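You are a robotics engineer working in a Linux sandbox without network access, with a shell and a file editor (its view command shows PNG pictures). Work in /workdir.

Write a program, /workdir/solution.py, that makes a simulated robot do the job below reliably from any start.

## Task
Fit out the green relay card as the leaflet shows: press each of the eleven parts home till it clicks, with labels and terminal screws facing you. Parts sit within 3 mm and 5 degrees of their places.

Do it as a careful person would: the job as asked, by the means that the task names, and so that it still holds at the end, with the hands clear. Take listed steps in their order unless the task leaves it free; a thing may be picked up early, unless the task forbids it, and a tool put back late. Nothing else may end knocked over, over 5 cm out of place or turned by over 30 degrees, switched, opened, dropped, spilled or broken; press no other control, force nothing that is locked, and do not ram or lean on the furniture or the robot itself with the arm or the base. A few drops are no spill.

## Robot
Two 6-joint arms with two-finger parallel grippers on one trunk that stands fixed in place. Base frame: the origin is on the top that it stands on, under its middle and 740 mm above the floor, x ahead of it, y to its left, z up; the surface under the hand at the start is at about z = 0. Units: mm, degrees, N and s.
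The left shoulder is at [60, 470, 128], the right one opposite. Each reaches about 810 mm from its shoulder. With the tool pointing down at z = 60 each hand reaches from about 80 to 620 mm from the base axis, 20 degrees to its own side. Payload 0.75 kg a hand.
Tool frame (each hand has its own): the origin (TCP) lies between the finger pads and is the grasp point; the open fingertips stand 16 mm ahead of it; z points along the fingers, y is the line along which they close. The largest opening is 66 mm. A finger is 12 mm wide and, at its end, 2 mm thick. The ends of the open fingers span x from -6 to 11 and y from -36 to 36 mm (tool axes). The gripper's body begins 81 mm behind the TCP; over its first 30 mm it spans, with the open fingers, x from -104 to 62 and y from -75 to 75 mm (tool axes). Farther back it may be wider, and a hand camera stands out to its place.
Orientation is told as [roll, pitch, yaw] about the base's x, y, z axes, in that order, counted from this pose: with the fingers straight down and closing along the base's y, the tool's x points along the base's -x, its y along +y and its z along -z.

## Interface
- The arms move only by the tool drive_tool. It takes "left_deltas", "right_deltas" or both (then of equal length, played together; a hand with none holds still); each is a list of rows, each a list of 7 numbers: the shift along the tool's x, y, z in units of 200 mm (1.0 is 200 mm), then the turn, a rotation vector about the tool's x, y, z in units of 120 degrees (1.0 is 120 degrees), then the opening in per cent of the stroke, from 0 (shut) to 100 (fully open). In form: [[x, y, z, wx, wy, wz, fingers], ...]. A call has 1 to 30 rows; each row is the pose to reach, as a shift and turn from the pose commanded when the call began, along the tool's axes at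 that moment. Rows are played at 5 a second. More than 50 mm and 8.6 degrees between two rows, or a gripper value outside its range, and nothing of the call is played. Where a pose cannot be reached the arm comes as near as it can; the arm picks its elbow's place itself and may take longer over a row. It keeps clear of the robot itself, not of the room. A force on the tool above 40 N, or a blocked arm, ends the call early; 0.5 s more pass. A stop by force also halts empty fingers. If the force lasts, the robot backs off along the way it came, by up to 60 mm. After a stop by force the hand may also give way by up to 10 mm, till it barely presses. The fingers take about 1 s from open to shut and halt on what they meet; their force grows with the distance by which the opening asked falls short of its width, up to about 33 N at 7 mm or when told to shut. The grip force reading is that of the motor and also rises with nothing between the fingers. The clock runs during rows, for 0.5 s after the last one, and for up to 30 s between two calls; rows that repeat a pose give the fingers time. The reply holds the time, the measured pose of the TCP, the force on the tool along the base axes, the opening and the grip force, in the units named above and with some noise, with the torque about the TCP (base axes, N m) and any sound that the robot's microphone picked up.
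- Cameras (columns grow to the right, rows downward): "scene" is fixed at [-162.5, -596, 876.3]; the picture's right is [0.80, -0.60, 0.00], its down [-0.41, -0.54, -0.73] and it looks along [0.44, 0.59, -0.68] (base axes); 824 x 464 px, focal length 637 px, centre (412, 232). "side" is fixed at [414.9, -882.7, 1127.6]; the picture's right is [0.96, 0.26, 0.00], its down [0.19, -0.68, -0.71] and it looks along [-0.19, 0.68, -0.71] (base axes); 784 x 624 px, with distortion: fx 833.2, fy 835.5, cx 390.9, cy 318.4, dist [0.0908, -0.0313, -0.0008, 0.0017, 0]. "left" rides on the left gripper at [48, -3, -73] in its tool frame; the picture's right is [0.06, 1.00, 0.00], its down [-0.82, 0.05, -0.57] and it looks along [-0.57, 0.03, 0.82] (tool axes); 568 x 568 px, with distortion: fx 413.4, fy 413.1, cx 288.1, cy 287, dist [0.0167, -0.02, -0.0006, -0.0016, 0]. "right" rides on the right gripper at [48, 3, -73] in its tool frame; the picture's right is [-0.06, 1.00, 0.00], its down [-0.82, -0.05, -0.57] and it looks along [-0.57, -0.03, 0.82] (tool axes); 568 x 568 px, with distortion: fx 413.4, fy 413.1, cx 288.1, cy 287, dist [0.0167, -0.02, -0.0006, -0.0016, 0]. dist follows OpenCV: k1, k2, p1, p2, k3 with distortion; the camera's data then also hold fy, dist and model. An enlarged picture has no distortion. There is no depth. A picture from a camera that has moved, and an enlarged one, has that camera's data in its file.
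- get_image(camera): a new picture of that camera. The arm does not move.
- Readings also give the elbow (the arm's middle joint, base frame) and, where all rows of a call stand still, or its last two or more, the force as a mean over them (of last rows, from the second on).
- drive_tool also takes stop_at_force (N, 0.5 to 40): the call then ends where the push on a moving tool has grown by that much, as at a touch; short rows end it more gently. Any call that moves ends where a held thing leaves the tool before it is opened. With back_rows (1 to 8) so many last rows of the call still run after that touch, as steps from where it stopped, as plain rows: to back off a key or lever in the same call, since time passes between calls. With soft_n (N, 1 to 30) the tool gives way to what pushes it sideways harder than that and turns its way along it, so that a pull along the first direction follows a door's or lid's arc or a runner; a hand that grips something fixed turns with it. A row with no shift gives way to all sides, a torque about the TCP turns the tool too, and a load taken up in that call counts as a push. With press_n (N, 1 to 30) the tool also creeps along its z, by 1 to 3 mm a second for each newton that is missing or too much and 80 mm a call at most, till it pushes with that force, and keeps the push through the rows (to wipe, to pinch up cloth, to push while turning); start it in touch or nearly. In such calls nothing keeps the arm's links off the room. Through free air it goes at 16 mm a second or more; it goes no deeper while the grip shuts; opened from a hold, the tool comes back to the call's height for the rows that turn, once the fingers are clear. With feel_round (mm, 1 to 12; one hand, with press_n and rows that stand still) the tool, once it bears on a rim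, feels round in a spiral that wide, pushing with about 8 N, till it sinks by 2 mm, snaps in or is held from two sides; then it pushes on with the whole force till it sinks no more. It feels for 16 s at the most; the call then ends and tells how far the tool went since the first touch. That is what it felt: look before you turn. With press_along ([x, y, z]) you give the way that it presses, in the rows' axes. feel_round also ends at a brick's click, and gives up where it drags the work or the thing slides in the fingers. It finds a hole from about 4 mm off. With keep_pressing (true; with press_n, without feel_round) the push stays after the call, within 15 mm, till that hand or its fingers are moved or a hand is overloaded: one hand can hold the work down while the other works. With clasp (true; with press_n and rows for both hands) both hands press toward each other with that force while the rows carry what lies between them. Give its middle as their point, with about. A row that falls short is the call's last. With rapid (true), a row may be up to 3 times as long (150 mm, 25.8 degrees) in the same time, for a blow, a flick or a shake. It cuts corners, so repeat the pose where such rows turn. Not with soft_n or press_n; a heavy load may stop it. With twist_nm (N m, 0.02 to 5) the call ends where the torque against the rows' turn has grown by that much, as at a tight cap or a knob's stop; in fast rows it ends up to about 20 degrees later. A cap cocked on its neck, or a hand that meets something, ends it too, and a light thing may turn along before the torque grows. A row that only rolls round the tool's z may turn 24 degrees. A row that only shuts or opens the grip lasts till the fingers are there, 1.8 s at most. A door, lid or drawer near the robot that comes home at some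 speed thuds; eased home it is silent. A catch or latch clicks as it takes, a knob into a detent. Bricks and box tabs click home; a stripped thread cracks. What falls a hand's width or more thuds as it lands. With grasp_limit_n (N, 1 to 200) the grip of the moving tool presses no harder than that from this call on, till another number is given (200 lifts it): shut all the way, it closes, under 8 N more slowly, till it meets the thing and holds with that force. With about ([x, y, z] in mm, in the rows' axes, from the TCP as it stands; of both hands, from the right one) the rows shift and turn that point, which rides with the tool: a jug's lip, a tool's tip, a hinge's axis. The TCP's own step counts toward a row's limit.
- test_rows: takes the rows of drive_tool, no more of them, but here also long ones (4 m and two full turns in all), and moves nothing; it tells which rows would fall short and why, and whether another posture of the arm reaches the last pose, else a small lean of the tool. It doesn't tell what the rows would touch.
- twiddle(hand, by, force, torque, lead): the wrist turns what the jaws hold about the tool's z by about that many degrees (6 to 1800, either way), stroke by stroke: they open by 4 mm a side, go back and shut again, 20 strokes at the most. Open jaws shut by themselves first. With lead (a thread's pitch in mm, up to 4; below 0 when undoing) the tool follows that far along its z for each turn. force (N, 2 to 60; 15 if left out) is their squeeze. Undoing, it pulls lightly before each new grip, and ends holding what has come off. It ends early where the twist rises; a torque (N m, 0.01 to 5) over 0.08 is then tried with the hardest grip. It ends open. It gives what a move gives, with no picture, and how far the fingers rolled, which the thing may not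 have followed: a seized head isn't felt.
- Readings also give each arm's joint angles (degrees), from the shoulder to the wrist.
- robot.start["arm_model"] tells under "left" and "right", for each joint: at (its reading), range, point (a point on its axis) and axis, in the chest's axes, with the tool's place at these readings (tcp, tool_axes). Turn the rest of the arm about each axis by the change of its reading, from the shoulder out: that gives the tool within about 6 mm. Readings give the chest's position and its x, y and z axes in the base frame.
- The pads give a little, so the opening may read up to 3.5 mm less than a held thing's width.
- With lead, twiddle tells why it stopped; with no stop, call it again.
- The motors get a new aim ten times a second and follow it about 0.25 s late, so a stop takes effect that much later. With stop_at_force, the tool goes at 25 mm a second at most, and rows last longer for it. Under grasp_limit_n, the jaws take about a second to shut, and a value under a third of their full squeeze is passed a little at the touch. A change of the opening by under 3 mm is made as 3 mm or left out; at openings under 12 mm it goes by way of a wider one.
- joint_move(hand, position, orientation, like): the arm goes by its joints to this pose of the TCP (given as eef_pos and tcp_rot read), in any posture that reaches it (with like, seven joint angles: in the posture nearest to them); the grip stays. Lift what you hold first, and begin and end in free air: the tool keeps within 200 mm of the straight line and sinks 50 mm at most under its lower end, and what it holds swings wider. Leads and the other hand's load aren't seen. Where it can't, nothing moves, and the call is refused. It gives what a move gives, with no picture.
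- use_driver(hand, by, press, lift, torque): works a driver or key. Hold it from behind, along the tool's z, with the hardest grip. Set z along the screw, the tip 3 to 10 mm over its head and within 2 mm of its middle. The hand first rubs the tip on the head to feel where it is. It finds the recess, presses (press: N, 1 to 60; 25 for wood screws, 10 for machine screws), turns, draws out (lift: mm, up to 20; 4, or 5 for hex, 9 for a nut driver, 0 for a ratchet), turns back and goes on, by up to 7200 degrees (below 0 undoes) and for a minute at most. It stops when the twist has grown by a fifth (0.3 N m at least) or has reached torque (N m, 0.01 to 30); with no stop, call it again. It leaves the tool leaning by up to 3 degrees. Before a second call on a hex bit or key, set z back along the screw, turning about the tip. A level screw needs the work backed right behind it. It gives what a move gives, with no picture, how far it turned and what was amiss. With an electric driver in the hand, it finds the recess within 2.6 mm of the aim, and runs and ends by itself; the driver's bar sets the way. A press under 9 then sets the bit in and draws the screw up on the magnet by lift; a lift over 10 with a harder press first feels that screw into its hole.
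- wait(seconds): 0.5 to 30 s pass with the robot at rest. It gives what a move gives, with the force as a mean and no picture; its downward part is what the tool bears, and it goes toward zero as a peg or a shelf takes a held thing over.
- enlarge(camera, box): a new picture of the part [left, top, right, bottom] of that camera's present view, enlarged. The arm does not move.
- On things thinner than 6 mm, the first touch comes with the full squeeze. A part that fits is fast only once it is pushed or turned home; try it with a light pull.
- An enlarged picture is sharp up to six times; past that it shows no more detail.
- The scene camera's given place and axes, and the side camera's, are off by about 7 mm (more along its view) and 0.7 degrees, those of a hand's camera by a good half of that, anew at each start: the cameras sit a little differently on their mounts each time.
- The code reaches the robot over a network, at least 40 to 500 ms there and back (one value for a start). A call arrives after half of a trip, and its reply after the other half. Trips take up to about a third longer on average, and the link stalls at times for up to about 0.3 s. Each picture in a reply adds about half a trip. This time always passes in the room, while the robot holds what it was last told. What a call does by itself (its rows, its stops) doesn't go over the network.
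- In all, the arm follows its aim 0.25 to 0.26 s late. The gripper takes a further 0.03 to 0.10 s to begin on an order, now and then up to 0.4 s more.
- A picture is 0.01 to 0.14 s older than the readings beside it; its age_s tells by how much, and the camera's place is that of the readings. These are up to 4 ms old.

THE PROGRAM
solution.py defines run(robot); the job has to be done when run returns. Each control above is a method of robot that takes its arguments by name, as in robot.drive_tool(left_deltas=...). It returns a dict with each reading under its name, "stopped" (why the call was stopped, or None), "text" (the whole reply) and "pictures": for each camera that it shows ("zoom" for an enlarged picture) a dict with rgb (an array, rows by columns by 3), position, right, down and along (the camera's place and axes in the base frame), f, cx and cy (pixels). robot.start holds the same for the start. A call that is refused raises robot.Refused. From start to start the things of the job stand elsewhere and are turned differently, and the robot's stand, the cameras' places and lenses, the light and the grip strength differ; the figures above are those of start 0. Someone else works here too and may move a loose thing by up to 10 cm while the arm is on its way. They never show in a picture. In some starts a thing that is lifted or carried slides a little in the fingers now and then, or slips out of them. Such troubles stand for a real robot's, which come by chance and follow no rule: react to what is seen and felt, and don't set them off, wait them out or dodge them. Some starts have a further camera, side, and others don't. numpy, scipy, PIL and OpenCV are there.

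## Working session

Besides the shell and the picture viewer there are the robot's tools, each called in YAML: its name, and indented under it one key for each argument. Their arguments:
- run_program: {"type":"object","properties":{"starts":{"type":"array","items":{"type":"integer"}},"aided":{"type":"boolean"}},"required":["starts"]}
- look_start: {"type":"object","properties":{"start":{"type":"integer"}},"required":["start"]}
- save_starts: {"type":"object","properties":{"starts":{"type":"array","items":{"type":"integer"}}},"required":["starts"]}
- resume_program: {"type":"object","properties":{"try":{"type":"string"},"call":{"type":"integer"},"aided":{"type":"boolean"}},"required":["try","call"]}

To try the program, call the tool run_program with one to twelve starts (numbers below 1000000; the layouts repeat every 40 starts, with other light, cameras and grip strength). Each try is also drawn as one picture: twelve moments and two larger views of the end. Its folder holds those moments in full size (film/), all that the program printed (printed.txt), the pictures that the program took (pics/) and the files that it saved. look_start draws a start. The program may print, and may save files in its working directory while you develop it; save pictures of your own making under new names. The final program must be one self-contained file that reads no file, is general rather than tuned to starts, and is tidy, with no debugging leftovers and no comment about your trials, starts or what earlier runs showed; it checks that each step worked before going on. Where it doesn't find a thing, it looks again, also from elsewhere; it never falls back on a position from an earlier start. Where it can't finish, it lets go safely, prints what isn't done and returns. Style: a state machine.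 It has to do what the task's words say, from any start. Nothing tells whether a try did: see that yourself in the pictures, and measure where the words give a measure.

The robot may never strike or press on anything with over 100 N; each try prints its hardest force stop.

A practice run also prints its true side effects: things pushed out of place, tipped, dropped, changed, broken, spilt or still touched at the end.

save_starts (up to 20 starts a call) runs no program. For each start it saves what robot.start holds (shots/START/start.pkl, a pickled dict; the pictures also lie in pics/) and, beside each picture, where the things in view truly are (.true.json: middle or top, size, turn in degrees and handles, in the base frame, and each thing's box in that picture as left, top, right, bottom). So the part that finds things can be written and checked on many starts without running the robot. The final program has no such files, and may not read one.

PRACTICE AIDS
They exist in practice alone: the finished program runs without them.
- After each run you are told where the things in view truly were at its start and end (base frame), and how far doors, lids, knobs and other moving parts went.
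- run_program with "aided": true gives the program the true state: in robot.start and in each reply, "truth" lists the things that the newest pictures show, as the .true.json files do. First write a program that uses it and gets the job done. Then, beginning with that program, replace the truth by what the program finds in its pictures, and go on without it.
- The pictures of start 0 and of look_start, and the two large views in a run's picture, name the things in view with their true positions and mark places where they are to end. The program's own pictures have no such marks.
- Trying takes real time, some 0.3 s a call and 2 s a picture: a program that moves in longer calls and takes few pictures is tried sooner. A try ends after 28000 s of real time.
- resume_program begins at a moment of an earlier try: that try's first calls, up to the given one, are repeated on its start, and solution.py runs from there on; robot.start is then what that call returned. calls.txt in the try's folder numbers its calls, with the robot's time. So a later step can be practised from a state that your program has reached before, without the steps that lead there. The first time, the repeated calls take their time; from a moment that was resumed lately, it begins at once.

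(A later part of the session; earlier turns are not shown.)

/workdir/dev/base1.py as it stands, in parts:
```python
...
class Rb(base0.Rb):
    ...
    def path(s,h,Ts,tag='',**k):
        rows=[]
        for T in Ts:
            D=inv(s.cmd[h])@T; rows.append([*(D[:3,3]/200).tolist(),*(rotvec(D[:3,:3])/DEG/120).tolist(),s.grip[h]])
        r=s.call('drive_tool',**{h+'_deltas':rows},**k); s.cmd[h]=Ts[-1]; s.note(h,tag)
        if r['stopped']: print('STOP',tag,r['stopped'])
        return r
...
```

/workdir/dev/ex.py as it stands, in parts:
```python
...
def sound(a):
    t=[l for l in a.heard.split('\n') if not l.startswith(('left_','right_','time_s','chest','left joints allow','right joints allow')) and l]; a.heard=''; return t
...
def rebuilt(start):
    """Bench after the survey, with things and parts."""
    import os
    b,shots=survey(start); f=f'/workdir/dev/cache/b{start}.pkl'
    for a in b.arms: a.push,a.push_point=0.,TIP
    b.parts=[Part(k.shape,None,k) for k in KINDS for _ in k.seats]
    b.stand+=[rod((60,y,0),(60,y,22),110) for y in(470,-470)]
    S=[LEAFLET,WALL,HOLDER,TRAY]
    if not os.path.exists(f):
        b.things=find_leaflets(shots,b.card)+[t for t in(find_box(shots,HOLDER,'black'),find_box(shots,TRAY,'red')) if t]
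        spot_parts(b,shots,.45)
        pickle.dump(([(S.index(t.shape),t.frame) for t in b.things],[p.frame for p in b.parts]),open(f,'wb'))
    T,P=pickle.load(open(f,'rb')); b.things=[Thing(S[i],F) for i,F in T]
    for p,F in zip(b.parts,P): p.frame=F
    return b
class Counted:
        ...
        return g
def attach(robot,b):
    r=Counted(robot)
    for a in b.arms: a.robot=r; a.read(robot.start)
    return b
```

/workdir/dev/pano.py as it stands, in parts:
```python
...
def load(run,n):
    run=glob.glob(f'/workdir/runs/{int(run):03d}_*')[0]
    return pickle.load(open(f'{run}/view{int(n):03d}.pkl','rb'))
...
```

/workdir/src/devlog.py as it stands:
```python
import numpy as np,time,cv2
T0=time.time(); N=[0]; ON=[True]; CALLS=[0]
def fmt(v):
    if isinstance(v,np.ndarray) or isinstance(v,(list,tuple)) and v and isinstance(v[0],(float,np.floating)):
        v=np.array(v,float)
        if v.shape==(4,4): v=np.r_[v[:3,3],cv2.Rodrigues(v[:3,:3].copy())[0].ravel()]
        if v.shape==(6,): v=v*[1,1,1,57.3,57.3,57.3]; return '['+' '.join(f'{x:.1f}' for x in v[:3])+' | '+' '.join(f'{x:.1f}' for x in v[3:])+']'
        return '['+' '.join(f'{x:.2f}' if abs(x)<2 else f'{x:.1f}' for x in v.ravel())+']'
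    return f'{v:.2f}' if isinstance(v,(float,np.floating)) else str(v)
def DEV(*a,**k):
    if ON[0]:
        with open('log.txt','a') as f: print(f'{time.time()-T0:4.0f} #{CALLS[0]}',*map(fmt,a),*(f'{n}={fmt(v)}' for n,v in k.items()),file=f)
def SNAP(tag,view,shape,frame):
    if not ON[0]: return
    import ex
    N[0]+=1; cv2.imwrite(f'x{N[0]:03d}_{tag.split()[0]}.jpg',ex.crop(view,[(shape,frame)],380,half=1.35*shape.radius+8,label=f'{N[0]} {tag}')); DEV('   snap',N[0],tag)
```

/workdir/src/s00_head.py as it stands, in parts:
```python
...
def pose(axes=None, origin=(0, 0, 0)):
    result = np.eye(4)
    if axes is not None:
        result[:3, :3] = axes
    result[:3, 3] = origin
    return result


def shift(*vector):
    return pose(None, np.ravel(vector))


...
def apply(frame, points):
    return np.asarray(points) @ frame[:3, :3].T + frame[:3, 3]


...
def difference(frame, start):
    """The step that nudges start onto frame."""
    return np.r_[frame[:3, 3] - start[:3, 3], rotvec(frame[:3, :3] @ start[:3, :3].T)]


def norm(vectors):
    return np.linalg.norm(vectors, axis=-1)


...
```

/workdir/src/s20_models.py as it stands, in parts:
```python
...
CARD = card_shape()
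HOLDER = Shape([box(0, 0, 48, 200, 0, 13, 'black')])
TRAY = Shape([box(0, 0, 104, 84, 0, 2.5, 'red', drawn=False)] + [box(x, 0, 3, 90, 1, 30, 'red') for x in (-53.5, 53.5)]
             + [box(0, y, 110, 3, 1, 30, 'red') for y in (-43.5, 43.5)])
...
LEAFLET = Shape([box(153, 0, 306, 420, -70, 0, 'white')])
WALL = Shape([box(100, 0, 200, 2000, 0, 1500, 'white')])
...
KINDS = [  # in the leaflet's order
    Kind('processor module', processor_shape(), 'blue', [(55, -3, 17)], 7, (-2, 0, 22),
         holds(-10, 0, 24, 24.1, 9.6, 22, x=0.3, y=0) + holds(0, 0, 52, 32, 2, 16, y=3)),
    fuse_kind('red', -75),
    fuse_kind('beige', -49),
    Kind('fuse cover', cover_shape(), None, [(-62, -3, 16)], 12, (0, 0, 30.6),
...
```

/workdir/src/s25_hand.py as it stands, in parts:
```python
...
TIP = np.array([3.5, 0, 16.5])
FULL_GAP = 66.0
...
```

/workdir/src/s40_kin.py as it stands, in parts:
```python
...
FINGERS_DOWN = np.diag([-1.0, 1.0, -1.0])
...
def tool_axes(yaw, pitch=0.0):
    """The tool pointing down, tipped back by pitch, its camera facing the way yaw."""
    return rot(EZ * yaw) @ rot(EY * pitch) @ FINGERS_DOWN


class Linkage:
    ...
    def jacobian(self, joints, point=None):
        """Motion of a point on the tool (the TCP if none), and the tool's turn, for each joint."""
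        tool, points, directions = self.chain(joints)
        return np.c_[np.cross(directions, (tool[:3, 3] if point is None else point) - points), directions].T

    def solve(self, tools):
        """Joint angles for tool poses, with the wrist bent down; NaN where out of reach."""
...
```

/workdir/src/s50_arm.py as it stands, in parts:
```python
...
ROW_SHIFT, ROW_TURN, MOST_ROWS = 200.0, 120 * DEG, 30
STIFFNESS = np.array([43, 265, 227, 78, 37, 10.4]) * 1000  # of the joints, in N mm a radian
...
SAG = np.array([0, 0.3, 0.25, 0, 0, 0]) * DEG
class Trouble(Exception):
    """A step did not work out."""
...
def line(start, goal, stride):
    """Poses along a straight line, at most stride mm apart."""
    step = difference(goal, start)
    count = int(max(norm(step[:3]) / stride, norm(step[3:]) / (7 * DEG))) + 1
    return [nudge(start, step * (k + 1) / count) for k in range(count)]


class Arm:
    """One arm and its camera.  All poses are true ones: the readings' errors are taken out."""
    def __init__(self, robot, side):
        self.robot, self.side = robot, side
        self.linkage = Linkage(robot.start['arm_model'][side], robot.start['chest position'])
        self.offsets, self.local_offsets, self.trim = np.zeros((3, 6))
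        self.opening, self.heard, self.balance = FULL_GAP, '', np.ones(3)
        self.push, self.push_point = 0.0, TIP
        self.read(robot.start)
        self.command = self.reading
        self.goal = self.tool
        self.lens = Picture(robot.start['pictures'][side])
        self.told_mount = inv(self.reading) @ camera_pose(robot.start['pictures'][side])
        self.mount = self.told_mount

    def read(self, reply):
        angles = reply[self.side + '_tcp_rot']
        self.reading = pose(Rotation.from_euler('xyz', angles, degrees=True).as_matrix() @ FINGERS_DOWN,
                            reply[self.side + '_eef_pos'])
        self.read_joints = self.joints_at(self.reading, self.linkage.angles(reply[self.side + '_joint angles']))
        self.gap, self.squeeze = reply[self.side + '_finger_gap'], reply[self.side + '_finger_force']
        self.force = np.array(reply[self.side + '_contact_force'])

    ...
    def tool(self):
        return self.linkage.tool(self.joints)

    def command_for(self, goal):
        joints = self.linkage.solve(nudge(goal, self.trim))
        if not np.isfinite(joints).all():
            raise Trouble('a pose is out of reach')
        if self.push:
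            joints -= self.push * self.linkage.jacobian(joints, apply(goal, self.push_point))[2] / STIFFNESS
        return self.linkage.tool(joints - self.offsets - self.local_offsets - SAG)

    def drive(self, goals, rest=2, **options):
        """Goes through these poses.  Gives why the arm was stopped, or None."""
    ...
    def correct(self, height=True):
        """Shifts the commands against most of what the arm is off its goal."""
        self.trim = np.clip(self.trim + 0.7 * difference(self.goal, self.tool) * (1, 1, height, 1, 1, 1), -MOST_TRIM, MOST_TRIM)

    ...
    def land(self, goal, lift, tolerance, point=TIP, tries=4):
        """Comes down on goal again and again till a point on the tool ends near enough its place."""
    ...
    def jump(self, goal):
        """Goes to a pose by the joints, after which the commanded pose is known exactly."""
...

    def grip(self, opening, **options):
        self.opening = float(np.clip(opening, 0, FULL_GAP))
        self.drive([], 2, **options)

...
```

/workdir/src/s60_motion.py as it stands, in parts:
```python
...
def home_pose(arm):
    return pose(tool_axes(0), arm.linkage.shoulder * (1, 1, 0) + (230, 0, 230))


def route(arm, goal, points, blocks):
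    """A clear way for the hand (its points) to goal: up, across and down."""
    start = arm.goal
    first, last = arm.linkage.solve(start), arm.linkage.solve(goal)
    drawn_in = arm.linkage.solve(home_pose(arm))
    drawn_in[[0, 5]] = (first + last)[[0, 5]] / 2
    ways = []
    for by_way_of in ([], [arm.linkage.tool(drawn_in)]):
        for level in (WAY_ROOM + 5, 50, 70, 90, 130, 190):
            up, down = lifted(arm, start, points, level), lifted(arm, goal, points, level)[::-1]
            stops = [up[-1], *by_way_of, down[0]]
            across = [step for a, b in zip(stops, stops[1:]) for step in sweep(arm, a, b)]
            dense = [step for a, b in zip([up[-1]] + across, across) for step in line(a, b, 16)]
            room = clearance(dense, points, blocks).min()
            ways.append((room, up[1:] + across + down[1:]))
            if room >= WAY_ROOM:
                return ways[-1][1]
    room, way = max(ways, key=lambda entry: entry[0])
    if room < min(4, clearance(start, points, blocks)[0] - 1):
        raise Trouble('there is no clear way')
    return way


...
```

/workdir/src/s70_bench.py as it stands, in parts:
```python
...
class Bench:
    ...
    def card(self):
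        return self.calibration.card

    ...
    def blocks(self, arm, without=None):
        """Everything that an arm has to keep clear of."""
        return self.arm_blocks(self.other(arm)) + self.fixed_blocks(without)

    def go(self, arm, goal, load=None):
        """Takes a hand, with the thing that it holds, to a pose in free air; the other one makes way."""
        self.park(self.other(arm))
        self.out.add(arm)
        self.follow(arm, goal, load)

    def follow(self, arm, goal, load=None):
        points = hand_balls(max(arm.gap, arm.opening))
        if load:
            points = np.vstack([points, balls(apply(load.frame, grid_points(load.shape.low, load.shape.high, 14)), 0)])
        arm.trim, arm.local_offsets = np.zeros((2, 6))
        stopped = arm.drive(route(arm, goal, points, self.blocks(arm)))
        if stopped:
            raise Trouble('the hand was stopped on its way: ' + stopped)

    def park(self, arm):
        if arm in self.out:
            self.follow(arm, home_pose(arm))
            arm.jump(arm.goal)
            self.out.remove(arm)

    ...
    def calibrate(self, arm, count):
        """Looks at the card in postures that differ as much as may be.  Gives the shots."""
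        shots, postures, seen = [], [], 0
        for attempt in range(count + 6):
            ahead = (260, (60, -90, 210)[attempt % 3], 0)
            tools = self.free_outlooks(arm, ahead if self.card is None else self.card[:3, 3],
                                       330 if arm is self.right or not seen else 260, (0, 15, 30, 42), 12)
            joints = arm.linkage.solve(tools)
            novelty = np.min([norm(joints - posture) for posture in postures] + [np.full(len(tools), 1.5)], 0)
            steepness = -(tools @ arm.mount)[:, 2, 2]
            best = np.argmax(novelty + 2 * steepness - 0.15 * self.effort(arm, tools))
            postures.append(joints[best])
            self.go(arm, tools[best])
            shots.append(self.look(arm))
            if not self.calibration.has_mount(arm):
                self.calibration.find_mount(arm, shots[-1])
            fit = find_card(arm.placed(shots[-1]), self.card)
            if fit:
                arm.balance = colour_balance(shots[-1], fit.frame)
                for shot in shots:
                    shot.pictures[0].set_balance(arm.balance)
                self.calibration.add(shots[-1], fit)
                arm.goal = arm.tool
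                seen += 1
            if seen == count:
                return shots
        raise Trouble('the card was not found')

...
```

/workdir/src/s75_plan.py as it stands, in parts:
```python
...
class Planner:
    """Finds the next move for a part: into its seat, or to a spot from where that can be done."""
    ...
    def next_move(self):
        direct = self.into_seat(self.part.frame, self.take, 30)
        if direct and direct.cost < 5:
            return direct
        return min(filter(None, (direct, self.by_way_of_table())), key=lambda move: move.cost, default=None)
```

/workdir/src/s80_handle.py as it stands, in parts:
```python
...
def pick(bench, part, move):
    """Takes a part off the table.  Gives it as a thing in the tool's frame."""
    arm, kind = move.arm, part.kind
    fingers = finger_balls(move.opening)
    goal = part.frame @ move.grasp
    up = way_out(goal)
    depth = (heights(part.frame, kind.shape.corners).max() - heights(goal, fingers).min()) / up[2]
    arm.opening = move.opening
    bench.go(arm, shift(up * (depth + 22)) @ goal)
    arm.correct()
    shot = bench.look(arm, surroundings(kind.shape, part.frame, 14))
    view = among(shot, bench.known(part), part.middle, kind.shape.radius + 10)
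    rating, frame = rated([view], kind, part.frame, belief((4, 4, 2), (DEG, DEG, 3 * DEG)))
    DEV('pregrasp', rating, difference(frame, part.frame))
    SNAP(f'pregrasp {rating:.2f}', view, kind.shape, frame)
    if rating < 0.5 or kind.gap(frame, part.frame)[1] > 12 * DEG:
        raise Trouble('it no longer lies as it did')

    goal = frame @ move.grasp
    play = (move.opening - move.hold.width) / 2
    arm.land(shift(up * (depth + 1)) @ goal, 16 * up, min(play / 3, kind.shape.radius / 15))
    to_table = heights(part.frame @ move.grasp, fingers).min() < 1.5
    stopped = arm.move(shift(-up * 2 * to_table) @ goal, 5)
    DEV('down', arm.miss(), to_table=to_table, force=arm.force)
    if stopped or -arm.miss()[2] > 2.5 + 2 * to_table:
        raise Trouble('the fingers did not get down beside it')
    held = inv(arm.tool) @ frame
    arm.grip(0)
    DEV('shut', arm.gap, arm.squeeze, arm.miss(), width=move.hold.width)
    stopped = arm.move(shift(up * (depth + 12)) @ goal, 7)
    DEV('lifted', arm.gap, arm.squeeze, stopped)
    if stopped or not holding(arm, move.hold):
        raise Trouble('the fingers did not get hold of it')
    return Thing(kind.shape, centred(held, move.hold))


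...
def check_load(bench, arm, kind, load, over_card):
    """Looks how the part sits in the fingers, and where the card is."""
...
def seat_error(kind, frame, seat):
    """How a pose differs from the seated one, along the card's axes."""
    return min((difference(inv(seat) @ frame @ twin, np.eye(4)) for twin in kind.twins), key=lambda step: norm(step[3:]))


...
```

```bash
cd /workdir && cut -c5- runs/017_start0/log.txt
```

```text
 #3 go [-1.9 6.3 -8.2 | 1.3 0.5 0.0]  0.07  0.22  1.25  0.00 -0.02  0.04 |  0.40  0.04 -0.85  0.15 -0.74 -0.01 [-2.0 2.7 0.70]
 #4 drop12 [-0.3 2.5 -4.6 | 0.9 0.3 0.1]  0.07  0.43  0.17  0.02  0.31 -0.02 |  0.07  0.31 -0.15 -0.02 -0.33 -0.03 [-0.50 1.00 1.00]
 #5 drop12 [-0.1 1.3 -3.4 | 0.7 0.3 0.1]  0.06  0.45 -0.11 -0.03  0.37 -0.00 |  0.32  0.12  0.35  0.13  0.15 -0.01 [-0.10 -1.40 0.30]
 #6 drop12 [-0.2 1.6 -3.6 | 0.8 0.3 0.1]  0.05  0.46 -0.08 -0.01  0.42 -0.02 | -0.21  0.01  0.52 -0.10  0.32 -0.02 [1.30 -1.90 0.00]
 #7 drop12 [-0.1 1.9 -4.2 | 0.8 0.3 0.1]  0.07  0.46  0.04 -0.01  0.31 -0.00 | -0.06  0.41  0.61 -0.03  0.24  0.01 [0.70 -1.40 0.80]
 #8 drop12 [0.0 1.5 -3.9 | 0.7 0.3 0.1]  0.08  0.47 -0.03 -0.03  0.29  0.01 | -0.07  0.42  0.38 -0.03  0.03 -0.00 [0.40 -0.60 1.00]
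 #9 drop12 [-0.3 2.3 -5.5 | 0.8 0.3 0.1]  0.07  0.48  0.26 -0.01  0.11 -0.01 |  0.15  0.38  0.51  0.07  0.17  0.01 [0.20 -1.30 0.80]
 #10 drop12 [-0.5 2.7 -4.7 | 1.1 0.4 0.1]  0.07  0.53  0.02 -0.01  0.57 -0.01 | -0.01  0.08 -0.10  0.01 -0.17  0.02 [-0.20 0.40 0.40]
 #11 slow [-0.3 1.6 -4.3 | 0.8 0.3 0.1]  0.04  0.52 -0.04 -0.01  0.35 -0.03 |  0.36  0.80  0.74  0.15  0.15 -0.00 [-0.20 -1.40 1.70]
 #12 slow [-0.1 1.7 -4.9 | 0.8 0.3 0.1]  0.07  0.52  0.08 -0.01  0.19 -0.01 | -0.03  0.60  0.76 -0.04  0.26  0.02 [0.70 -1.60 1.20]
 #13 slow [-0.2 1.7 -4.7 | 0.8 0.3 0.1]  0.05  0.52  0.04  0.01  0.26 -0.05 | -0.27 -0.12 -0.12 -0.10 -0.12 -0.00 [0.50 0.20 0.00]
 #14 slow [-0.2 1.6 -4.5 | 0.8 0.3 0.1]  0.04  0.52  0.01  0.01  0.28 -0.05 | -0.21  0.69  0.48 -0.10 -0.02 -0.02 [0.60 -0.30 1.60]
 #15 slow [-0.8 2.6 -6.0 | 0.9 0.3 0.1]  0.02  0.48  0.36  0.02  0.09 -0.06 | -0.27  0.69  1.04 -0.14  0.45  0.01 [1.50 -2.2 1.20]
 #16 slow [-1.1 3.1 -5.6 | 1.1 0.4 0.1]  0.02  0.48  0.28 -0.01  0.38 -0.05 |  0.14  0.27 -0.15  0.08 -0.31  0.03 [-0.70 0.80 0.90]
 #17 slow [-0.4 1.7 -4.5 | 0.8 0.3 0.1]  0.03  0.51  0.02 -0.01  0.31 -0.04 |  0.13  0.47  0.70  0.06  0.28  0.03 [0.40 -1.80 0.90]
 #18 fast [0.1 0.8 -3.8 | 0.6 0.3 -0.0]  0.06  0.51 -0.13 -0.04  0.23  0.08 | -0.39  0.58  0.63 -0.14  0.17  0.02 [1.20 -0.90 1.20]
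 #19 fast [-0.4 2.0 -4.3 | 0.9 0.3 0.0]  0.04  0.51 -0.02  0.02  0.44  0.06 | -0.20  0.45  0.76 -0.09  0.31 -0.00 [1.20 -1.80 0.90]
 #20 fast [-0.4 1.9 -4.5 | 0.8 0.3 0.0]  0.04  0.48  0.06  0.00  0.30  0.04 | -0.01  0.49  0.55 -0.03  0.12 -0.02 [0.50 -1.10 1.10]
 #21 fast [-0.6 2.5 -5.6 | 0.9 0.4 0.0]  0.06  0.49  0.26 -0.04  0.18  0.06 |  0.17  0.32  0.33 -0.00  0.03 -0.03 [0.00 -0.80 0.80]
 #22 fast [0.2 2.2 -5.5 | 0.7 0.3 -0.1]  0.13  0.46  0.30 -0.02 -0.03  0.24 |  0.11  0.42  0.54  0.02  0.16 -0.00 [0.30 -1.30 0.90]
 #23 fast [0.3 1.7 -4.0 | 0.8 0.3 0.0]  0.11  0.51 -0.08 -0.01  0.37  0.15 | -0.00  0.80  0.95 -0.03  0.30 -0.00 [0.80 -1.90 1.60]
 #24 fast [0.4 1.4 -4.0 | 0.7 0.3 -0.0]  0.11  0.51 -0.07 -0.03  0.28  0.14 |  0.53  0.96  0.84  0.14  0.16 -0.02 [-0.50 -1.50 2.0]
 #25 z-3 [0.7 1.5 -3.3 | 0.6 0.2 0.1]  0.14  0.38  0.01  0.02  0.18  0.05 | -0.05  1.35  1.16 -0.03  0.24 -0.00 [0.70 -1.40 2.7]
 #26 z-6 [0.3 1.6 -2.7 | 0.5 0.2 0.1]  0.09  0.26  0.09  0.02  0.18 -0.04 | -0.00  1.20  0.89  0.01  0.09  0.02 [0.30 -0.80 2.5]
 #27 z-9 [-0.1 1.9 -2.7 | 0.6 0.3 0.3]  0.09  0.22  0.15 -0.04  0.22 -0.12 |  0.18  0.93  0.68  0.05  0.05  0.02 [-0.10 -0.80 2.0]
 #28 z-12 [-0.1 1.3 -3.1 | 0.6 0.2 0.2]  0.05  0.38 -0.04 -0.03  0.29 -0.09 |  0.03  0.57  0.35  0.02 -0.04  0.01 [0.00 -0.20 1.30]
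 #29 z-15 [-0.2 1.8 -2.4 | 0.6 0.2 0.2]  0.07  0.25  0.04 -0.02  0.35 -0.09 |  0.44  0.60  0.57  0.13  0.10 -0.02 [-0.40 -1.30 1.30]
 #30 z-18 [0.1 1.2 -2.9 | 0.6 0.2 0.2]  0.06  0.41 -0.13 -0.01  0.36 -0.13 |  0.15  0.17  0.21  0.06  0.01 -0.02 [0.00 -0.70 0.50]
 #31 z-21 [-0.2 1.5 -2.1 | 0.6 0.2 0.2]  0.04  0.28 -0.07 -0.01  0.41 -0.16 | -0.57  0.97  0.70 -0.20  0.03  0.04 [1.30 -0.30 2.1]
 #32 z-18 [-0.2 1.5 -5.4 | 0.6 0.2 0.2]  0.04  0.51  0.20 -0.01 -0.07 -0.16 |  0.25  0.30  0.27  0.08  0.13  0.01 [-0.40 -0.40 0.40]
 #33 z-15 [-0.6 2.3 -8.4 | 0.8 0.3 0.2]  0.03  0.68  0.52  0.04 -0.37 -0.19 | -0.41  0.15  0.15 -0.13  0.15 -0.00 [0.80 0.30 0.00]
 #34 z-12 [-0.9 3.2 -11.4 | 1.1 0.4 0.2]  0.03  0.91  0.72  0.03 -0.49 -0.18 |  0.23  0.03  0.20  0.11  0.20 -0.01 [-0.20 -0.70 -0.20]
 #35 z-9 [-1.5 5.2 -14.4 | 1.6 0.6 0.2]  0.05  1.12  0.97  0.03 -0.33 -0.16 |  0.10 -0.41 -0.61  0.02 -0.21  0.00 [-0.80 1.40 -0.80]
 #36 z-6 [-2.2 6.1 -16.8 | 1.9 0.7 0.2]  0.02  1.28  1.18  0.02 -0.37 -0.19 |  0.20 -0.72 -0.61  0.10 -0.09 -0.02 [-0.70 0.70 -1.50]
 #37 z-3 [-2.3 5.8 -17.5 | 2.0 0.8 0.2] -0.00  1.43  1.05  0.03 -0.28 -0.19 |  0.25 -0.31 -0.33  0.08 -0.02  0.01 [-0.80 0.60 -0.80]
 #38 z0 [-1.7 4.9 -17.7 | 2.0 0.8 0.2]  0.02  1.60  0.80  0.03 -0.23 -0.16 |  0.03 -0.92 -0.34  0.01  0.22 -0.03 [0.20 -0.50 -2.2]
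```

```bash
cd /workdir && cat > solution.py <<'E'
import sys; sys.path.insert(0,'/workdir/dev')
from ex import *
import s50_arm
def run(robot):
    s50_arm.SAG[:]=0
    R=[]
    for side,Ps in (('left',[((245,20,90),0),((300,300,90),0),((200,200,90),0),((250,140,120),40)]),('right',[((250,-100,90),0)])):
        a=Arm(robot,side)
        for P,t in Ps:
            G=pose(rot(-EX*t*DEG)@tool_axes(0),P); a.jump(G); q=a.linkage.solve(G); T=a.linkage.tool
            def log(tag): e=a.read_joints-a.linkage.solve(a.command); R.append((side,P,t,tag,q,e,a.read_joints-q)); return e
            S=np.array([1,1,-1,1,1,1]); E={}
            for s in (1,-1,1,-1):
                a.drive([T(q-s*S*k*DEG) for k in(2.2,2.2,1,.3,0)],1); E.setdefault(s,[]).append(log(s))
            c=np.mean(E[1]+E[-1],0); q0=a.read_joints.copy()
            a.drive([T(q0-c)],1); log('centre')
            a.drive([T(q0-c+np.eye(6)[1]*k*DEG) for k in(.8,1.2,1.6,2)],1); log('shoulder')
        a.jump(home_pose(a))
    pickle.dump(R,open('R.pkl','wb'))
E
```

```text
(no output)
```

run_program:
  starts: [0,1,2,3]
  aided: true

```text
start 0: the program ran to its end; ended at 65 s after 37 calls; force stops 0; side effects: none; picture: runs/018_start0/film.png
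truly, at the start (base frame, mm): plug-in relay middle [412.0, 376.0, 21.0], turned -79.0 degrees; plug-in relay middle [170.0, 252.0, 21.0], turned 99.0 degrees; plug-in relay middle [200.0, 390.0, 21.0], turned -32.0 degrees; timer module middle [345.0, 341.0, 24.0], turned 84.0 degrees; processor module middle [376.0, 270.0, 11.0], turned 11.0 degrees; orange terminal block middle [366.0, -32.0, 12.0], turned -176.0 degrees; green terminal block middle [141.0, -98.0, 8.0], turned -123.0 degrees; grey terminal block middle [242.0, -202.0, 12.0], turned -157.0 degrees; red fuse middle [122.0, -1.0, 3.0], turned 149.0 degrees; beige fuse middle [167.0, -162.0, 3.0], turned -67.0 degrees; fuse cover middle [377.0, 117.0, 16.0], turned 30.0 degrees; clogged element middle [390.0, -440.0, 18.0], turned 90.0 degrees; leaflet middle [541.0, -560.0, 133.0], turned -90.0 degrees; scrap tray middle [280.0, -365.0, 15.0], turned -90.0 degrees; parts holder middle [310.0, -135.0, 7.0], turned -90.0 degrees
truly, at the end (base frame, mm): plug-in relay middle [412.0, 376.0, 21.0], turned -79.0 degrees; plug-in relay middle [170.0, 252.0, 21.0], turned 99.0 degrees; plug-in relay middle [200.0, 390.0, 21.0], turned -32.0 degrees; timer module middle [345.0, 341.0, 24.0], turned 84.0 degrees; processor module middle [376.0, 270.0, 11.0], turned 11.0 degrees; orange terminal block middle [366.0, -32.0, 12.0], turned -176.0 degrees; green terminal block middle [141.0, -98.0, 8.0], turned -123.0 degrees; grey terminal block middle [242.0, -202.0, 12.0], turned -157.0 degrees; red fuse middle [122.0, -1.0, 3.0], turned 149.0 degrees; beige fuse middle [167.0, -162.0, 3.0], turned -67.0 degrees; fuse cover middle [377.0, 117.0, 16.0], turned 30.0 degrees; clogged element middle [390.0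, -440.0, 18.0], turned 90.0 degrees; scrap tray middle [280.0, -365.0, 15.0], turned -90.0 degrees; leaflet middle [541.0, -560.0, 133.0], turned -90.0 degrees; parts holder middle [310.0, -135.0, 7.0], turned -90.0 degrees

start 1: the program ran to its end; ended at 65 s after 37 calls; force stops 0; side effects: none; picture: runs/018_start1/film.png
truly, at the start (base frame, mm): plug-in relay middle [94.0, 122.0, 21.0], turned -151.0 degrees; plug-in relay middle [506.0, 343.0, 21.0], turned 137.0 degrees; plug-in relay middle [385.0, 85.0, 21.0], turned 112.0 degrees; timer module middle [170.0, 350.0, 24.0], turned -11.0 degrees; processor module middle [151.0, 246.0, 11.0], turned 71.0 degrees; orange terminal block middle [353.0, -188.0, 12.0], turned 48.0 degrees; green terminal block middle [414.0, -4.0, 8.0], turned 122.0 degrees; grey terminal block middle [304.0, -209.0, 12.0], turned 82.0 degrees; red fuse middle [271.0, -74.0, 4.0], turned -176.0 degrees; beige fuse middle [358.0, -66.0, 3.0], turned 14.0 degrees; fuse cover middle [425.0, -213.0, 16.0], turned -122.0 degrees; parts holder middle [310.0, -135.0, 7.0], turned -90.0 degrees; leaflet middle [541.0, 70.0, 133.0], turned -90.0 degrees; scrap tray middle [280.0, -365.0, 15.0], turned -90.0 degrees; clogged element middle [390.0, -440.0, 18.0], turned 90.0 degrees
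truly, at the end (base frame, mm): plug-in relay middle [94.0, 122.0, 21.0], turned -151.0 degrees; plug-in relay middle [506.0, 343.0, 21.0], turned 137.0 degrees; plug-in relay middle [385.0, 85.0, 21.0], turned 112.0 degrees; timer module middle [170.0, 350.0, 24.0], turned -11.0 degrees; processor module middle [151.0, 246.0, 11.0], turned 71.0 degrees; orange terminal block middle [353.0, -188.0, 12.0], turned 48.0 degrees; green terminal block middle [414.0, -4.0, 8.0], turned 122.0 degrees; grey terminal block middle [304.0, -209.0, 12.0], turned 82.0 degrees; red fuse middle [271.0, -74.0, 4.0], turned -176.0 degrees; beige fuse middle [358.0, -66.0, 3.0], turned 14.0 degrees; fuse cover middle [425.0, -213.0, 16.0], turned -122.0 degrees; clogged element middle [390.0, -440.0, 18.0], turned 90.0 degrees; scrap tray middle [280.0, -365.0, 15.0], turned -90.0 degrees; leaflet middle [541.0, -560.0, 133.0], turned -90.0 degrees; parts holder middle [310.0, -135.0, 7.0], turned -90.0 degrees

start 2: the program ran to its end; ended at 64 s after 37 calls; force stops 0; side effects: none; picture: runs/018_start2/film.png
truly, at the start (base frame, mm): plug-in relay middle [178.0, 347.0, 21.0], turned 97.0 degrees; plug-in relay middle [293.0, 402.0, 21.0], turned -2.0 degrees; plug-in relay middle [403.0, 330.0, 21.0], turned -60.0 degrees; timer module middle [209.0, 435.0, 24.0], turned 101.0 degrees; processor module middle [308.0, 307.0, 11.0], turned 7.0 degrees; orange terminal block middle [382.0, -172.0, 12.0], turned 96.0 degrees; green terminal block middle [425.0, 28.0, 8.0], turned 157.0 degrees; grey terminal block middle [457.0, 245.0, 12.0], turned 44.0 degrees; red fuse middle [128.0, -50.0, 3.0], turned 113.0 degrees; beige fuse middle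 [445.0, 92.0, 3.0], turned -148.0 degrees; fuse cover middle [120.0, 82.0, 16.0], turned 21.0 degrees; clogged element middle [440.0, -390.0, 18.0], turned 90.0 degrees; leaflet middle [591.0, -510.0, 133.0], turned -90.0 degrees; scrap tray middle [330.0, -315.0, 15.0], turned -90.0 degrees; parts holder middle [360.0, -85.0, 7.0], turned -90.0 degrees
truly, at the end (base frame, mm): plug-in relay middle [178.0, 347.0, 21.0], turned 97.0 degrees; plug-in relay middle [293.0, 402.0, 21.0], turned -2.0 degrees; plug-in relay middle [403.0, 330.0, 21.0], turned -60.0 degrees; timer module middle [209.0, 435.0, 24.0], turned 101.0 degrees; processor module middle [308.0, 307.0, 11.0], turned 7.0 degrees; orange terminal block middle [382.0, -172.0, 12.0], turned 96.0 degrees; green terminal block middle [425.0, 28.0, 8.0], turned 157.0 degrees; grey terminal block middle [457.0, 245.0, 12.0], turned 44.0 degrees; red fuse middle [128.0, -50.0, 3.0], turned 113.0 degrees; beige fuse middle [445.0, 92.0, 3.0], turned -148.0 degrees; fuse cover middle [120.0, 82.0, 16.0], turned 21.0 degrees; clogged element middle [440.0, -390.0, 18.0], turned 90.0 degrees; scrap tray middle [330.0, -315.0, 15.0], turned -90.0 degrees; leaflet middle [591.0, -510.0, 133.0], turned -90.0 degrees; parts holder middle [360.0, -85.0, 7.0], turned -90.0 degrees

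start 3: the program crashed; ended at 0 s after 1 calls; force stops 0; side effects: none; picture: runs/018_start3/film.png
truly, at the start (base frame, mm): plug-in relay middle [214.0, 320.0, 21.0], turned 154.0 degrees; plug-in relay middle [96.0, 327.0, 21.0], turned -58.0 degrees; plug-in relay middle [324.0, 365.0, 21.0], turned 114.0 degrees; timer module middle [390.0, 27.0, 24.0], turned -128.0 degrees; processor module middle [375.0, 441.0, 11.0], turned -170.0 degrees; orange terminal block middle [432.0, -195.0, 12.0], turned -7.0 degrees; green terminal block middle [117.0, -218.0, 8.0], turned -64.0 degrees; grey terminal block middle [532.0, -207.0, 12.0], turned 90.0 degrees; red fuse middle [318.0, -235.0, 3.0], turned 107.0 degrees; beige fuse middle [319.0, -96.0, 3.0], turned 150.0 degrees; fuse cover middle [391.0, -296.0, 16.0], turned -116.0 degrees; parts holder middle [274.0, -141.0, 7.0], turned -86.0 degrees; leaflet middle [552.0, 62.0, 133.0], turned -90.0 degrees; scrap tray middle [280.0, -365.0, 15.0], turned -90.0 degrees
truly, at the end (base frame, mm): plug-in relay middle [214.0, 320.0, 21.0], turned 154.0 degrees; plug-in relay middle [96.0, 327.0, 21.0], turned -58.0 degrees; plug-in relay middle [324.0, 365.0, 21.0], turned 114.0 degrees; timer module middle [390.0, 27.0, 24.0], turned -128.0 degrees; processor module middle [375.0, 441.0, 11.0], turned -170.0 degrees; orange terminal block middle [432.0, -195.0, 12.0], turned -7.0 degrees; green terminal block middle [117.0, -218.0, 8.0], turned -64.0 degrees; grey terminal block middle [532.0, -207.0, 12.0], turned 90.0 degrees; red fuse middle [318.0, -235.0, 3.0], turned 107.0 degrees; beige fuse middle [319.0, -96.0, 3.0], turned 150.0 degrees; fuse cover middle [391.0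, -296.0, 16.0], turned -116.0 degrees; parts holder middle [274.0, -141.0, 7.0], turned -86.0 degrees; leaflet middle [552.0, 62.0, 133.0], turned -90.0 degrees; scrap tray middle [280.0, -365.0, 15.0], turned -90.0 degrees
Traceback (most recent call last):
  File "solution.py", line 10, in run
    G=pose(rot(-EX*t*DEG)@tool_axes(0),P); a.jump(G); q=a.linkage.solve(G); T=a.linkage.tool
                                           ~~~~~~^^^
  File "/workdir/src/s50_arm.py", line 133, in jump
    self.read(self.robot.joint_move(hand=self.side, position=command[:3, 3].tolist(),
              ~~~~~~~~~~~~~~~~~~~~~^^^^^^^^^^^^^^^^^^^^^^^^^^^^^^^^^^^^^^^^^^^^^^^^^^
Refused: it found no way there; nothing moved
```

```bash
cd /workdir/dev && cat > an7.py <<'E'
from ex import *
f=lambda v:' '.join(f'{x:5.2f}' for x in v/DEG)
RR=[pickle.load(open(f'../runs/018_start{st}/R.pkl','rb')) for st in range(4)]
D=[]
for i in range(0,30,6):
    print(RR[0][i][:3],f(RR[0][i][4]))
    for R in RR:
        e=np.array([r[5] for r in R[i:i+4]]); q=np.array([r[6] for r in R[i:i+6]]); D+=[e[0]-e[2],e[1]-e[3]]
        print('  c',f(e.mean(0)),' w',f(np.abs(e[1]+e[3]-e[0]-e[2])/4),' centre',f(q[4]-q[3]),' sh',f(q[5]-q[4]))
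print(f(np.std(D,0)/1.41))
E
python an7.py
```

```text
Traceback (most recent call last):
  File "/workdir/dev/an7.py", line 3, in <module>
    RR=[pickle.load(open(f'../runs/018_start{st}/R.pkl','rb')) for st in range(4)]
                    ~~~~^^^^^^^^^^^^^^^^^^^^^^^^^^^^^^^^^^^^^
FileNotFoundError: [Errno 2] No such file or directory: '../runs/018_start3/R.pkl'
```

```bash
cd /workdir/dev && sed -i 's/range(4)\]/range(3)]/' an7.py && python an7.py
```

```text
('left', (245, 20, 90), 0) -67.64 28.55 75.63  0.00 75.83 -67.64
  c  0.03  1.15  0.60 -0.09 -0.19 -0.05  w  0.08  0.86  0.41  0.19  0.27  0.11  centre  0.00 -0.03  0.04  0.00 -0.01  0.00  sh  0.01  0.84  0.03  0.11  0.18 -0.13
  c -0.04  1.19  0.45  0.07 -0.04 -0.07  w  0.07  0.93  0.45  0.21  0.32  0.09  centre -0.02 -0.03  0.13  0.04 -0.21 -0.03  sh  0.05  0.89 -0.01 -0.16 -0.09  0.09
  c  0.02  1.25  0.28 -0.02  0.02  0.08  w  0.11  0.93  0.61  0.20  0.28  0.11  centre  0.00 -0.03  0.10  0.06 -0.20 -0.01  sh  0.02  1.17  0.24 -0.04 -0.00  0.04
('left', (300, 300, 90), 0) -35.30 -5.54 123.96  0.00 61.59 -35.30
  c  0.16  0.64  0.33 -0.11  0.05  0.26  w  0.17  0.50  0.49  0.10  0.32  0.13  centre  0.00 -0.02  0.02  0.00  0.00  0.00  sh -0.01  1.64  0.05 -0.02 -0.08  0.04
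  c -0.04  0.75  0.29 -0.04  0.05 -0.10  w  0.17  0.69  0.47  0.04  0.26  0.16  centre -0.15 -0.13  0.11  0.04 -0.21 -0.08  sh  0.06  1.48  0.01 -0.11  0.03  0.13
  c  0.09  0.58  0.46 -0.02  0.02  0.12  w  0.16  0.59  0.49  0.09  0.23  0.11  centre  0.01 -0.04  0.04 -0.02 -0.10  0.01  sh -0.07  1.53 -0.02  0.06  0.09 -0.15
('left', (200, 200, 90), 0) -62.58 -3.77 121.95  0.00 61.82 -62.58
  c  0.19  0.66  0.51 -0.11 -0.07  0.16  w  0.22  0.55  0.51  0.10  0.29  0.18  centre -0.01 -0.03  0.03 -0.00 -0.01 -0.00  sh -0.09  1.49  0.07  0.05  0.02 -0.19
  c  0.15  0.63  0.38 -0.09 -0.03  0.20  w  0.01  0.59  0.34  0.29  0.16  0.05  centre  0.02 -0.00  0.00 -0.03  0.15  0.03  sh -0.00  1.50  0.01 -0.03 -0.27  0.04
  c  0.06  0.59  0.52 -0.09 -0.09  0.22  w  0.13  0.54  0.44  0.33  0.19  0.03  centre -0.01 -0.01  0.01 -0.00  0.00 -0.01  sh  0.02  1.55 -0.03  0.04  0.04  0.01
('left', (250, 140, 120), 40) -46.69 -6.85 129.10 -47.91 36.46 -12.48
  c -0.05  0.62  0.38  0.31  0.09 -0.32  w  0.18  0.63  0.56  0.20  0.30  0.09  centre  0.00 -0.03  0.02  0.02 -0.00  0.11  sh  0.24  1.61  0.07 -0.14  0.13  0.35
  c  0.08  0.67  0.41  0.24  0.07 -0.04  w  0.11  0.55  0.45  0.31  0.14  0.06  centre  0.01 -0.01  0.03 -0.30 -0.15  0.10  sh -0.13  1.37  0.04 -0.04 -0.22 -0.09
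  c -0.06  0.66  0.48 -0.03 -0.06  0.01  w  0.14  0.48  0.43  0.24  0.16  0.02  centre  0.00 -0.00 -0.03  0.30  0.05 -0.24  sh -0.01  1.36 -0.01  0.11 -0.08  0.13
('right', (250, -100, 90), 0) 62.81 15.49 96.35  0.00 68.16 62.81
  c  0.02  1.04  0.34 -0.05  0.02  0.02  w  0.17  0.74  0.48  0.13  0.21  0.12  centre -0.02 -0.03  0.05  0.12 -0.09 -0.05  sh -0.02  1.18  0.08 -0.03  0.01 -0.05
  c  0.04  0.97  0.36 -0.11  0.08 -0.04  w  0.09  0.71  0.53  0.26  0.31  0.08  centre -0.04 -0.04  0.08  0.10 -0.19 -0.08  sh  0.01  1.14  0.02  0.01 -0.03 -0.01
  c  0.02  0.97  0.52  0.01 -0.20  0.01  w  0.10  0.68  0.31  0.20  0.17  0.16  centre -0.01 -0.04  0.06  0.03 -0.11 -0.12  sh  0.00  1.19 -0.00 -0.05  0.01 -0.00
 0.10  0.11  0.17  0.17  0.18  0.20
```

```bash
cd /workdir && python - <<'E'
p='src/s50_arm.py'; s=open(p).read()
a=s.index("    def command_for"); b=s.index("    def grip(")
s=s[:a]+'''    def trailing(self, joints):
        """How far the joints stay off their aims, by their friction and the way they last turned."""
        stretch = (norm((self.linkage.tool(joints) @ (0, 0, -170, 1))[:2] - self.linkage.shoulder[:2]) - 290) / 200
        sag = np.array([0, 0.65 + 0.55 * stretch, 0.42, 0, 0, 0])
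        friction = np.array([0.1, 0.55 + 0.33 * stretch, 0.43, 0.15, 0.2, 0.08])
        return (sag - friction * self.turning) * DEG

    def command_for(self, goal, push=(0, 0, 0), point=TIP):
        """The command that brings the tool from its last goal to this one, and pushes there with a force."""
        joints = self.linkage.solve(goal)
        if not np.isfinite(joints).all():
            raise Trouble('a pose is out of reach')
        self.turning = np.clip(self.turning + (joints - self.linkage.solve(self.goal)) / (0.1 * DEG), -1, 1)
        self.goal = goal
        give = np.array(push) @ self.linkage.jacobian(joints, apply(goal, point))[:3] / STIFFNESS
        return self.linkage.tool(joints + give - self.trailing(joints) - self.offsets - self.local_offsets)

    def play(self, aims, rest=0, **options):
        """Sends these commands, and stays at the last for some rows.  Gives why the arm was stopped, or None."""
        commands = [self.command]
        for aim in aims:
            commands += line(commands[-1], aim, 48)
        commands = commands[1:] + commands[-1:] * rest
        for first in range(0, len(commands), MOST_ROWS):
            batch = commands[first:first + MOST_ROWS]
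            steps = [difference(inv(self.command) @ command, np.eye(4)) for command in batch]
            rows = [np.r_[step[:3] / ROW_SHIFT, step[3:] / ROW_TURN, 100 * self.opening / FULL_GAP].tolist()
                    for step in steps]
            reply = self.robot.drive_tool(**{self.side + '_deltas': rows}, **options)
            self.command = batch[-1]
            self.read(reply)
            self.heard += reply['text'] + '\\n'
            if reply['stopped']:
                self.command = self.reading
                return reply['stopped']
        return None

    def drive(self, goals, rest=0):
        """Goes through these poses, from where the hand truly is."""
        self.goal, self.turning = self.tool, np.zeros(6)
        return self.play([self.command_for(goal) for goal in goals], rest)

    def move(self, *goals, stride=6, rest=0):
        """Goes to these poses one after the other, in straight lines."""
        stopped = self.drive([step for a, b in zip((self.tool, *goals), goals) for step in line(a, b, stride)], rest)
        if stopped:
            raise Trouble('the hand was stopped: ' + stopped)

    def miss(self, point=TIP):
        """How far a point on the tool is short of its goal."""
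        return apply(self.goal, point) - apply(self.tool, point)

    def line_up(self, goal, tolerance, point=TIP):
        """Goes to goal, and on again till a point on the tool is near enough over its place."""
        for _ in range(4):
            self.move(goal, rest=1)
            DEV('   line up', self.miss(point), difference(self.goal, self.tool), force=self.force)
            if norm(self.miss(point)[:2]) < tolerance:
                return

    def jump(self, goal):
        """Goes to a pose by the joints, after which the commanded pose is known exactly."""
        command = self.command_for(goal)
        angles = Rotation.from_matrix(command[:3, :3] @ FINGERS_DOWN).as_euler('xyz', degrees=True)
        like = np.insert(self.linkage.solve(command) * self.linkage.signs / DEG, 2, 0)
        self.read(self.robot.joint_move(hand=self.side, position=command[:3, 3].tolist(),
                                        orientation=angles.tolist(), like=like.tolist()))
        self.command = command

'''+s[b:]
s=s.replace("self.drive([], 2, **options)","self.play([], 1, **options)")
s=s.replace("self.offsets, self.local_offsets, self.trim = np.zeros((3, 6))","self.offsets, self.local_offsets, self.turning = np.zeros((3, 6))").replace("        self.push, self.push_point = 0.0, TIP\n","")
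import re
s=re.sub(r"MOST_TRIM = .*\nSAG = .*\n","",s)
open(p,'w').write(s)
p='src/s60_motion.py'; s=open(p).read()
s=s.replace("start = arm.goal","start = arm.tool")
open(p,'w').write(s)
p='src/s70_bench.py'; s=open(p).read()
s=s.replace("arm.trim, arm.local_offsets = np.zeros((2, 6))","arm.local_offsets = np.zeros(6)").replace("arm.drive(route(arm, goal, points, self.blocks(arm)))","arm.drive(route(arm, goal, points, self.blocks(arm)), 1)")
s=s.replace("            arm.jump(arm.goal)\n","").replace("                arm.goal = arm.tool\n","")
open(p,'w').write(s)
p='src/s20_models.py'; s=open(p).read()
s=s.replace("[(55, -3, 17)], 7,","[(55, -3, 16)], 8,")
open(p,'w').write(s)
p='src/s80_handle.py'; s=open(p).read()
s=s.replace("    arm.correct()\n","")
s=s.replace("arm.land(shift(up * (depth + 1)) @ goal, 16 * up, min(play / 3, kind.shape.radius / 15))","arm.line_up(shift(up * (depth + 2)) @ goal, min(play / 2.5, kind.shape.radius / 12))")
s=s.replace("stopped = arm.move(shift(-up * 2 * to_table) @ goal, 5)","arm.move(shift(-up * 1.5 * to_table) @ goal)").replace("if stopped or -arm.miss()[2] > 2.5 + 2 * to_table","if -arm.miss()[2] > 3 + 1.5 * to_table")
s=s.replace("stopped = arm.move(shift(up * (depth + 12)) @ goal, 7)","arm.move(shift(up * (depth + 8)) @ arm.tool, stride=9)").replace("arm.squeeze, stopped)","arm.squeeze)").replace("if stopped or not holding","if not holding")
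open(p,'w').write(s)
p='dev/ex.py'; s=open(p).read()
s=s.replace("for a in b.arms: a.push,a.push_point=0.,TIP","for a in b.arms: a.turning=np.zeros(6)")
s=s.replace('''def attach(robot,b):
    r=Counted(robot)''','''def attach(robot,b,n=0):
    r=Counted(robot,n)''')
s+='''
FIXED=[CARD,HOLDER,TRAY,LEAFLET,WALL]+KINDS+[k.shape for k in KINDS]+[h for k in KINDS for h in k.holds]
class Pk(pickle.Pickler):
    def persistent_id(s,o):
        if isinstance(o,Counted): return -1
        if isinstance(o,(Shape,Kind,Hold)):
            for i,f in enumerate(FIXED):
                if f is o: return i
class Un(pickle.Unpickler):
    def persistent_load(s,i): return None if i<0 else FIXED[i]
def checkpoint(o):
    n=devlog.CALLS[0]; Pk(open(f'ck{n}.pkl','wb')).dump(o); return n
def restore(run,n): return Un(open(f'/workdir/runs/{run}/ck{n}.pkl','rb')).load()
'''
open(p,'w').write(s)
E
cat > solution.py <<'E'
import sys; sys.path.insert(0,'/workdir/dev')
from ex import *
def run(robot):
    b=attach(robot,rebuilt(0),39); seats=[b.card@shift(s) for k in KINDS for s in k.seats]
    p=b.parts[0]; kind=p.kind
    m=Planner(b,p,seats[0],[]).next_move(); load=pick(b,p,m); p.frame=None; a=m.arm
    b.go(a,shift(0,0,kind.travel+8)@m.target@inv(load.frame),load); DEV('go',a.miss())
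    check_load(b,a,kind,load,True); DEV('ck',checkpoint((b,p,m,load)))
    foot=load.frame[:3,3]; err=lambda: seat_error(kind,a.tool@load.frame,m.target)
    for off in ((0,0),(0,0),(1.3,0),(0,1.3),(0,-1.3),(2.8,0)):
        goal=m.target@shift(*off,0)@inv(load.frame)
        a.line_up(shift(0,0,kind.travel+2)@goal,.8,foot)
        a.move(shift(0,0,1)@goal,stride=3); DEV('down',off,err(),a.force)
        for f in (1.5,3):
            if err()[2]>4:
                a.play([a.command_for(a.goal,f*np.r_[np.cos(t),np.sin(t),0]*min(1,(14-t)/3),foot) for t in np.arange(0,14.1,1)]); DEV('  wiggle',f,err(),a.force)
        a.move(shift(0,0,kind.travel+3-err()[2])@a.tool)
    for off in ((1.3,0),(-2,2)):
        goal=m.target@shift(*off,0)@inv(load.frame)
        a.line_up(shift(0,0,kind.travel+1)@goal,.8,foot); a.heard=''
        st=a.play([],2,press_n=12,feel_round=4); DEV('feel',off,err(),a.force,st,sound(a))
        a.command=a.reading
        a.move(shift(0,0,kind.travel+22-err()[2])@a.tool); DEV('up',err()); a.jump(a.goal)
E
```

```text
(no output)
```

resume_program:
  try: "014_start0"
  call: 39

```text
start 0: the program ran to its end; ended at 186 s after 50 calls; force stops 0; side effects: w cpu is still touched; picture: runs/019_start0/film.png
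truly, at the start (base frame, mm): plug-in relay middle [412.0, 376.0, 21.0], turned -79.0 degrees; plug-in relay middle [170.0, 252.0, 21.0], turned 99.0 degrees; plug-in relay middle [200.0, 390.0, 21.0], turned -32.0 degrees; timer module middle [345.0, 341.0, 24.0], turned 84.0 degrees; processor module middle [376.0, 270.0, 11.0], turned 11.0 degrees; orange terminal block middle [366.0, -32.0, 12.0], turned -176.0 degrees; green terminal block middle [141.0, -98.0, 8.0], turned -123.0 degrees; grey terminal block middle [242.0, -202.0, 12.0], turned -157.0 degrees; red fuse middle [122.0, -1.0, 3.0], turned 149.0 degrees; beige fuse middle [167.0, -162.0, 3.0], turned -67.0 degrees; fuse cover middle [377.0, 117.0, 16.0], turned 30.0 degrees; clogged element middle [390.0, -440.0, 18.0], turned 90.0 degrees; leaflet middle [541.0, -560.0, 133.0], turned -90.0 degrees; scrap tray middle [280.0, -365.0, 15.0], turned -90.0 degrees; parts holder middle [310.0, -135.0, 7.0], turned -90.0 degrees
truly, at the end (base frame, mm): plug-in relay middle [412.0, 376.0, 21.0], turned -79.0 degrees; plug-in relay middle [170.0, 252.0, 21.0], turned 99.0 degrees; plug-in relay middle [200.0, 390.0, 21.0], turned -32.0 degrees; timer module middle [345.0, 341.0, 24.0], turned 84.0 degrees; processor module middle [264.0, 8.0, 75.0], turned -89.0 degrees; orange terminal block middle [366.0, -32.0, 12.0], turned -176.0 degrees; green terminal block middle [141.0, -98.0, 8.0], turned -123.0 degrees; grey terminal block middle [242.0, -202.0, 12.0], turned -157.0 degrees; red fuse middle [122.0, -1.0, 3.0], turned 149.0 degrees; beige fuse middle [167.0, -162.0, 3.0], turned -67.0 degrees; fuse cover middle [377.0, 117.0, 16.0], turned 30.0 degrees; parts holder middle [310.0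, -135.0, 7.0], turned -90.0 degrees; clogged element middle [390.0, -440.0, 18.0], turned 90.0 degrees; scrap tray middle [280.0, -365.0, 15.0], turned -90.0 degrees; leaflet middle [543.0, 51.0, 133.0], turned -90.0 degrees; leaflet middle [541.0, -560.0, 133.0], turned -90.0 degrees
```

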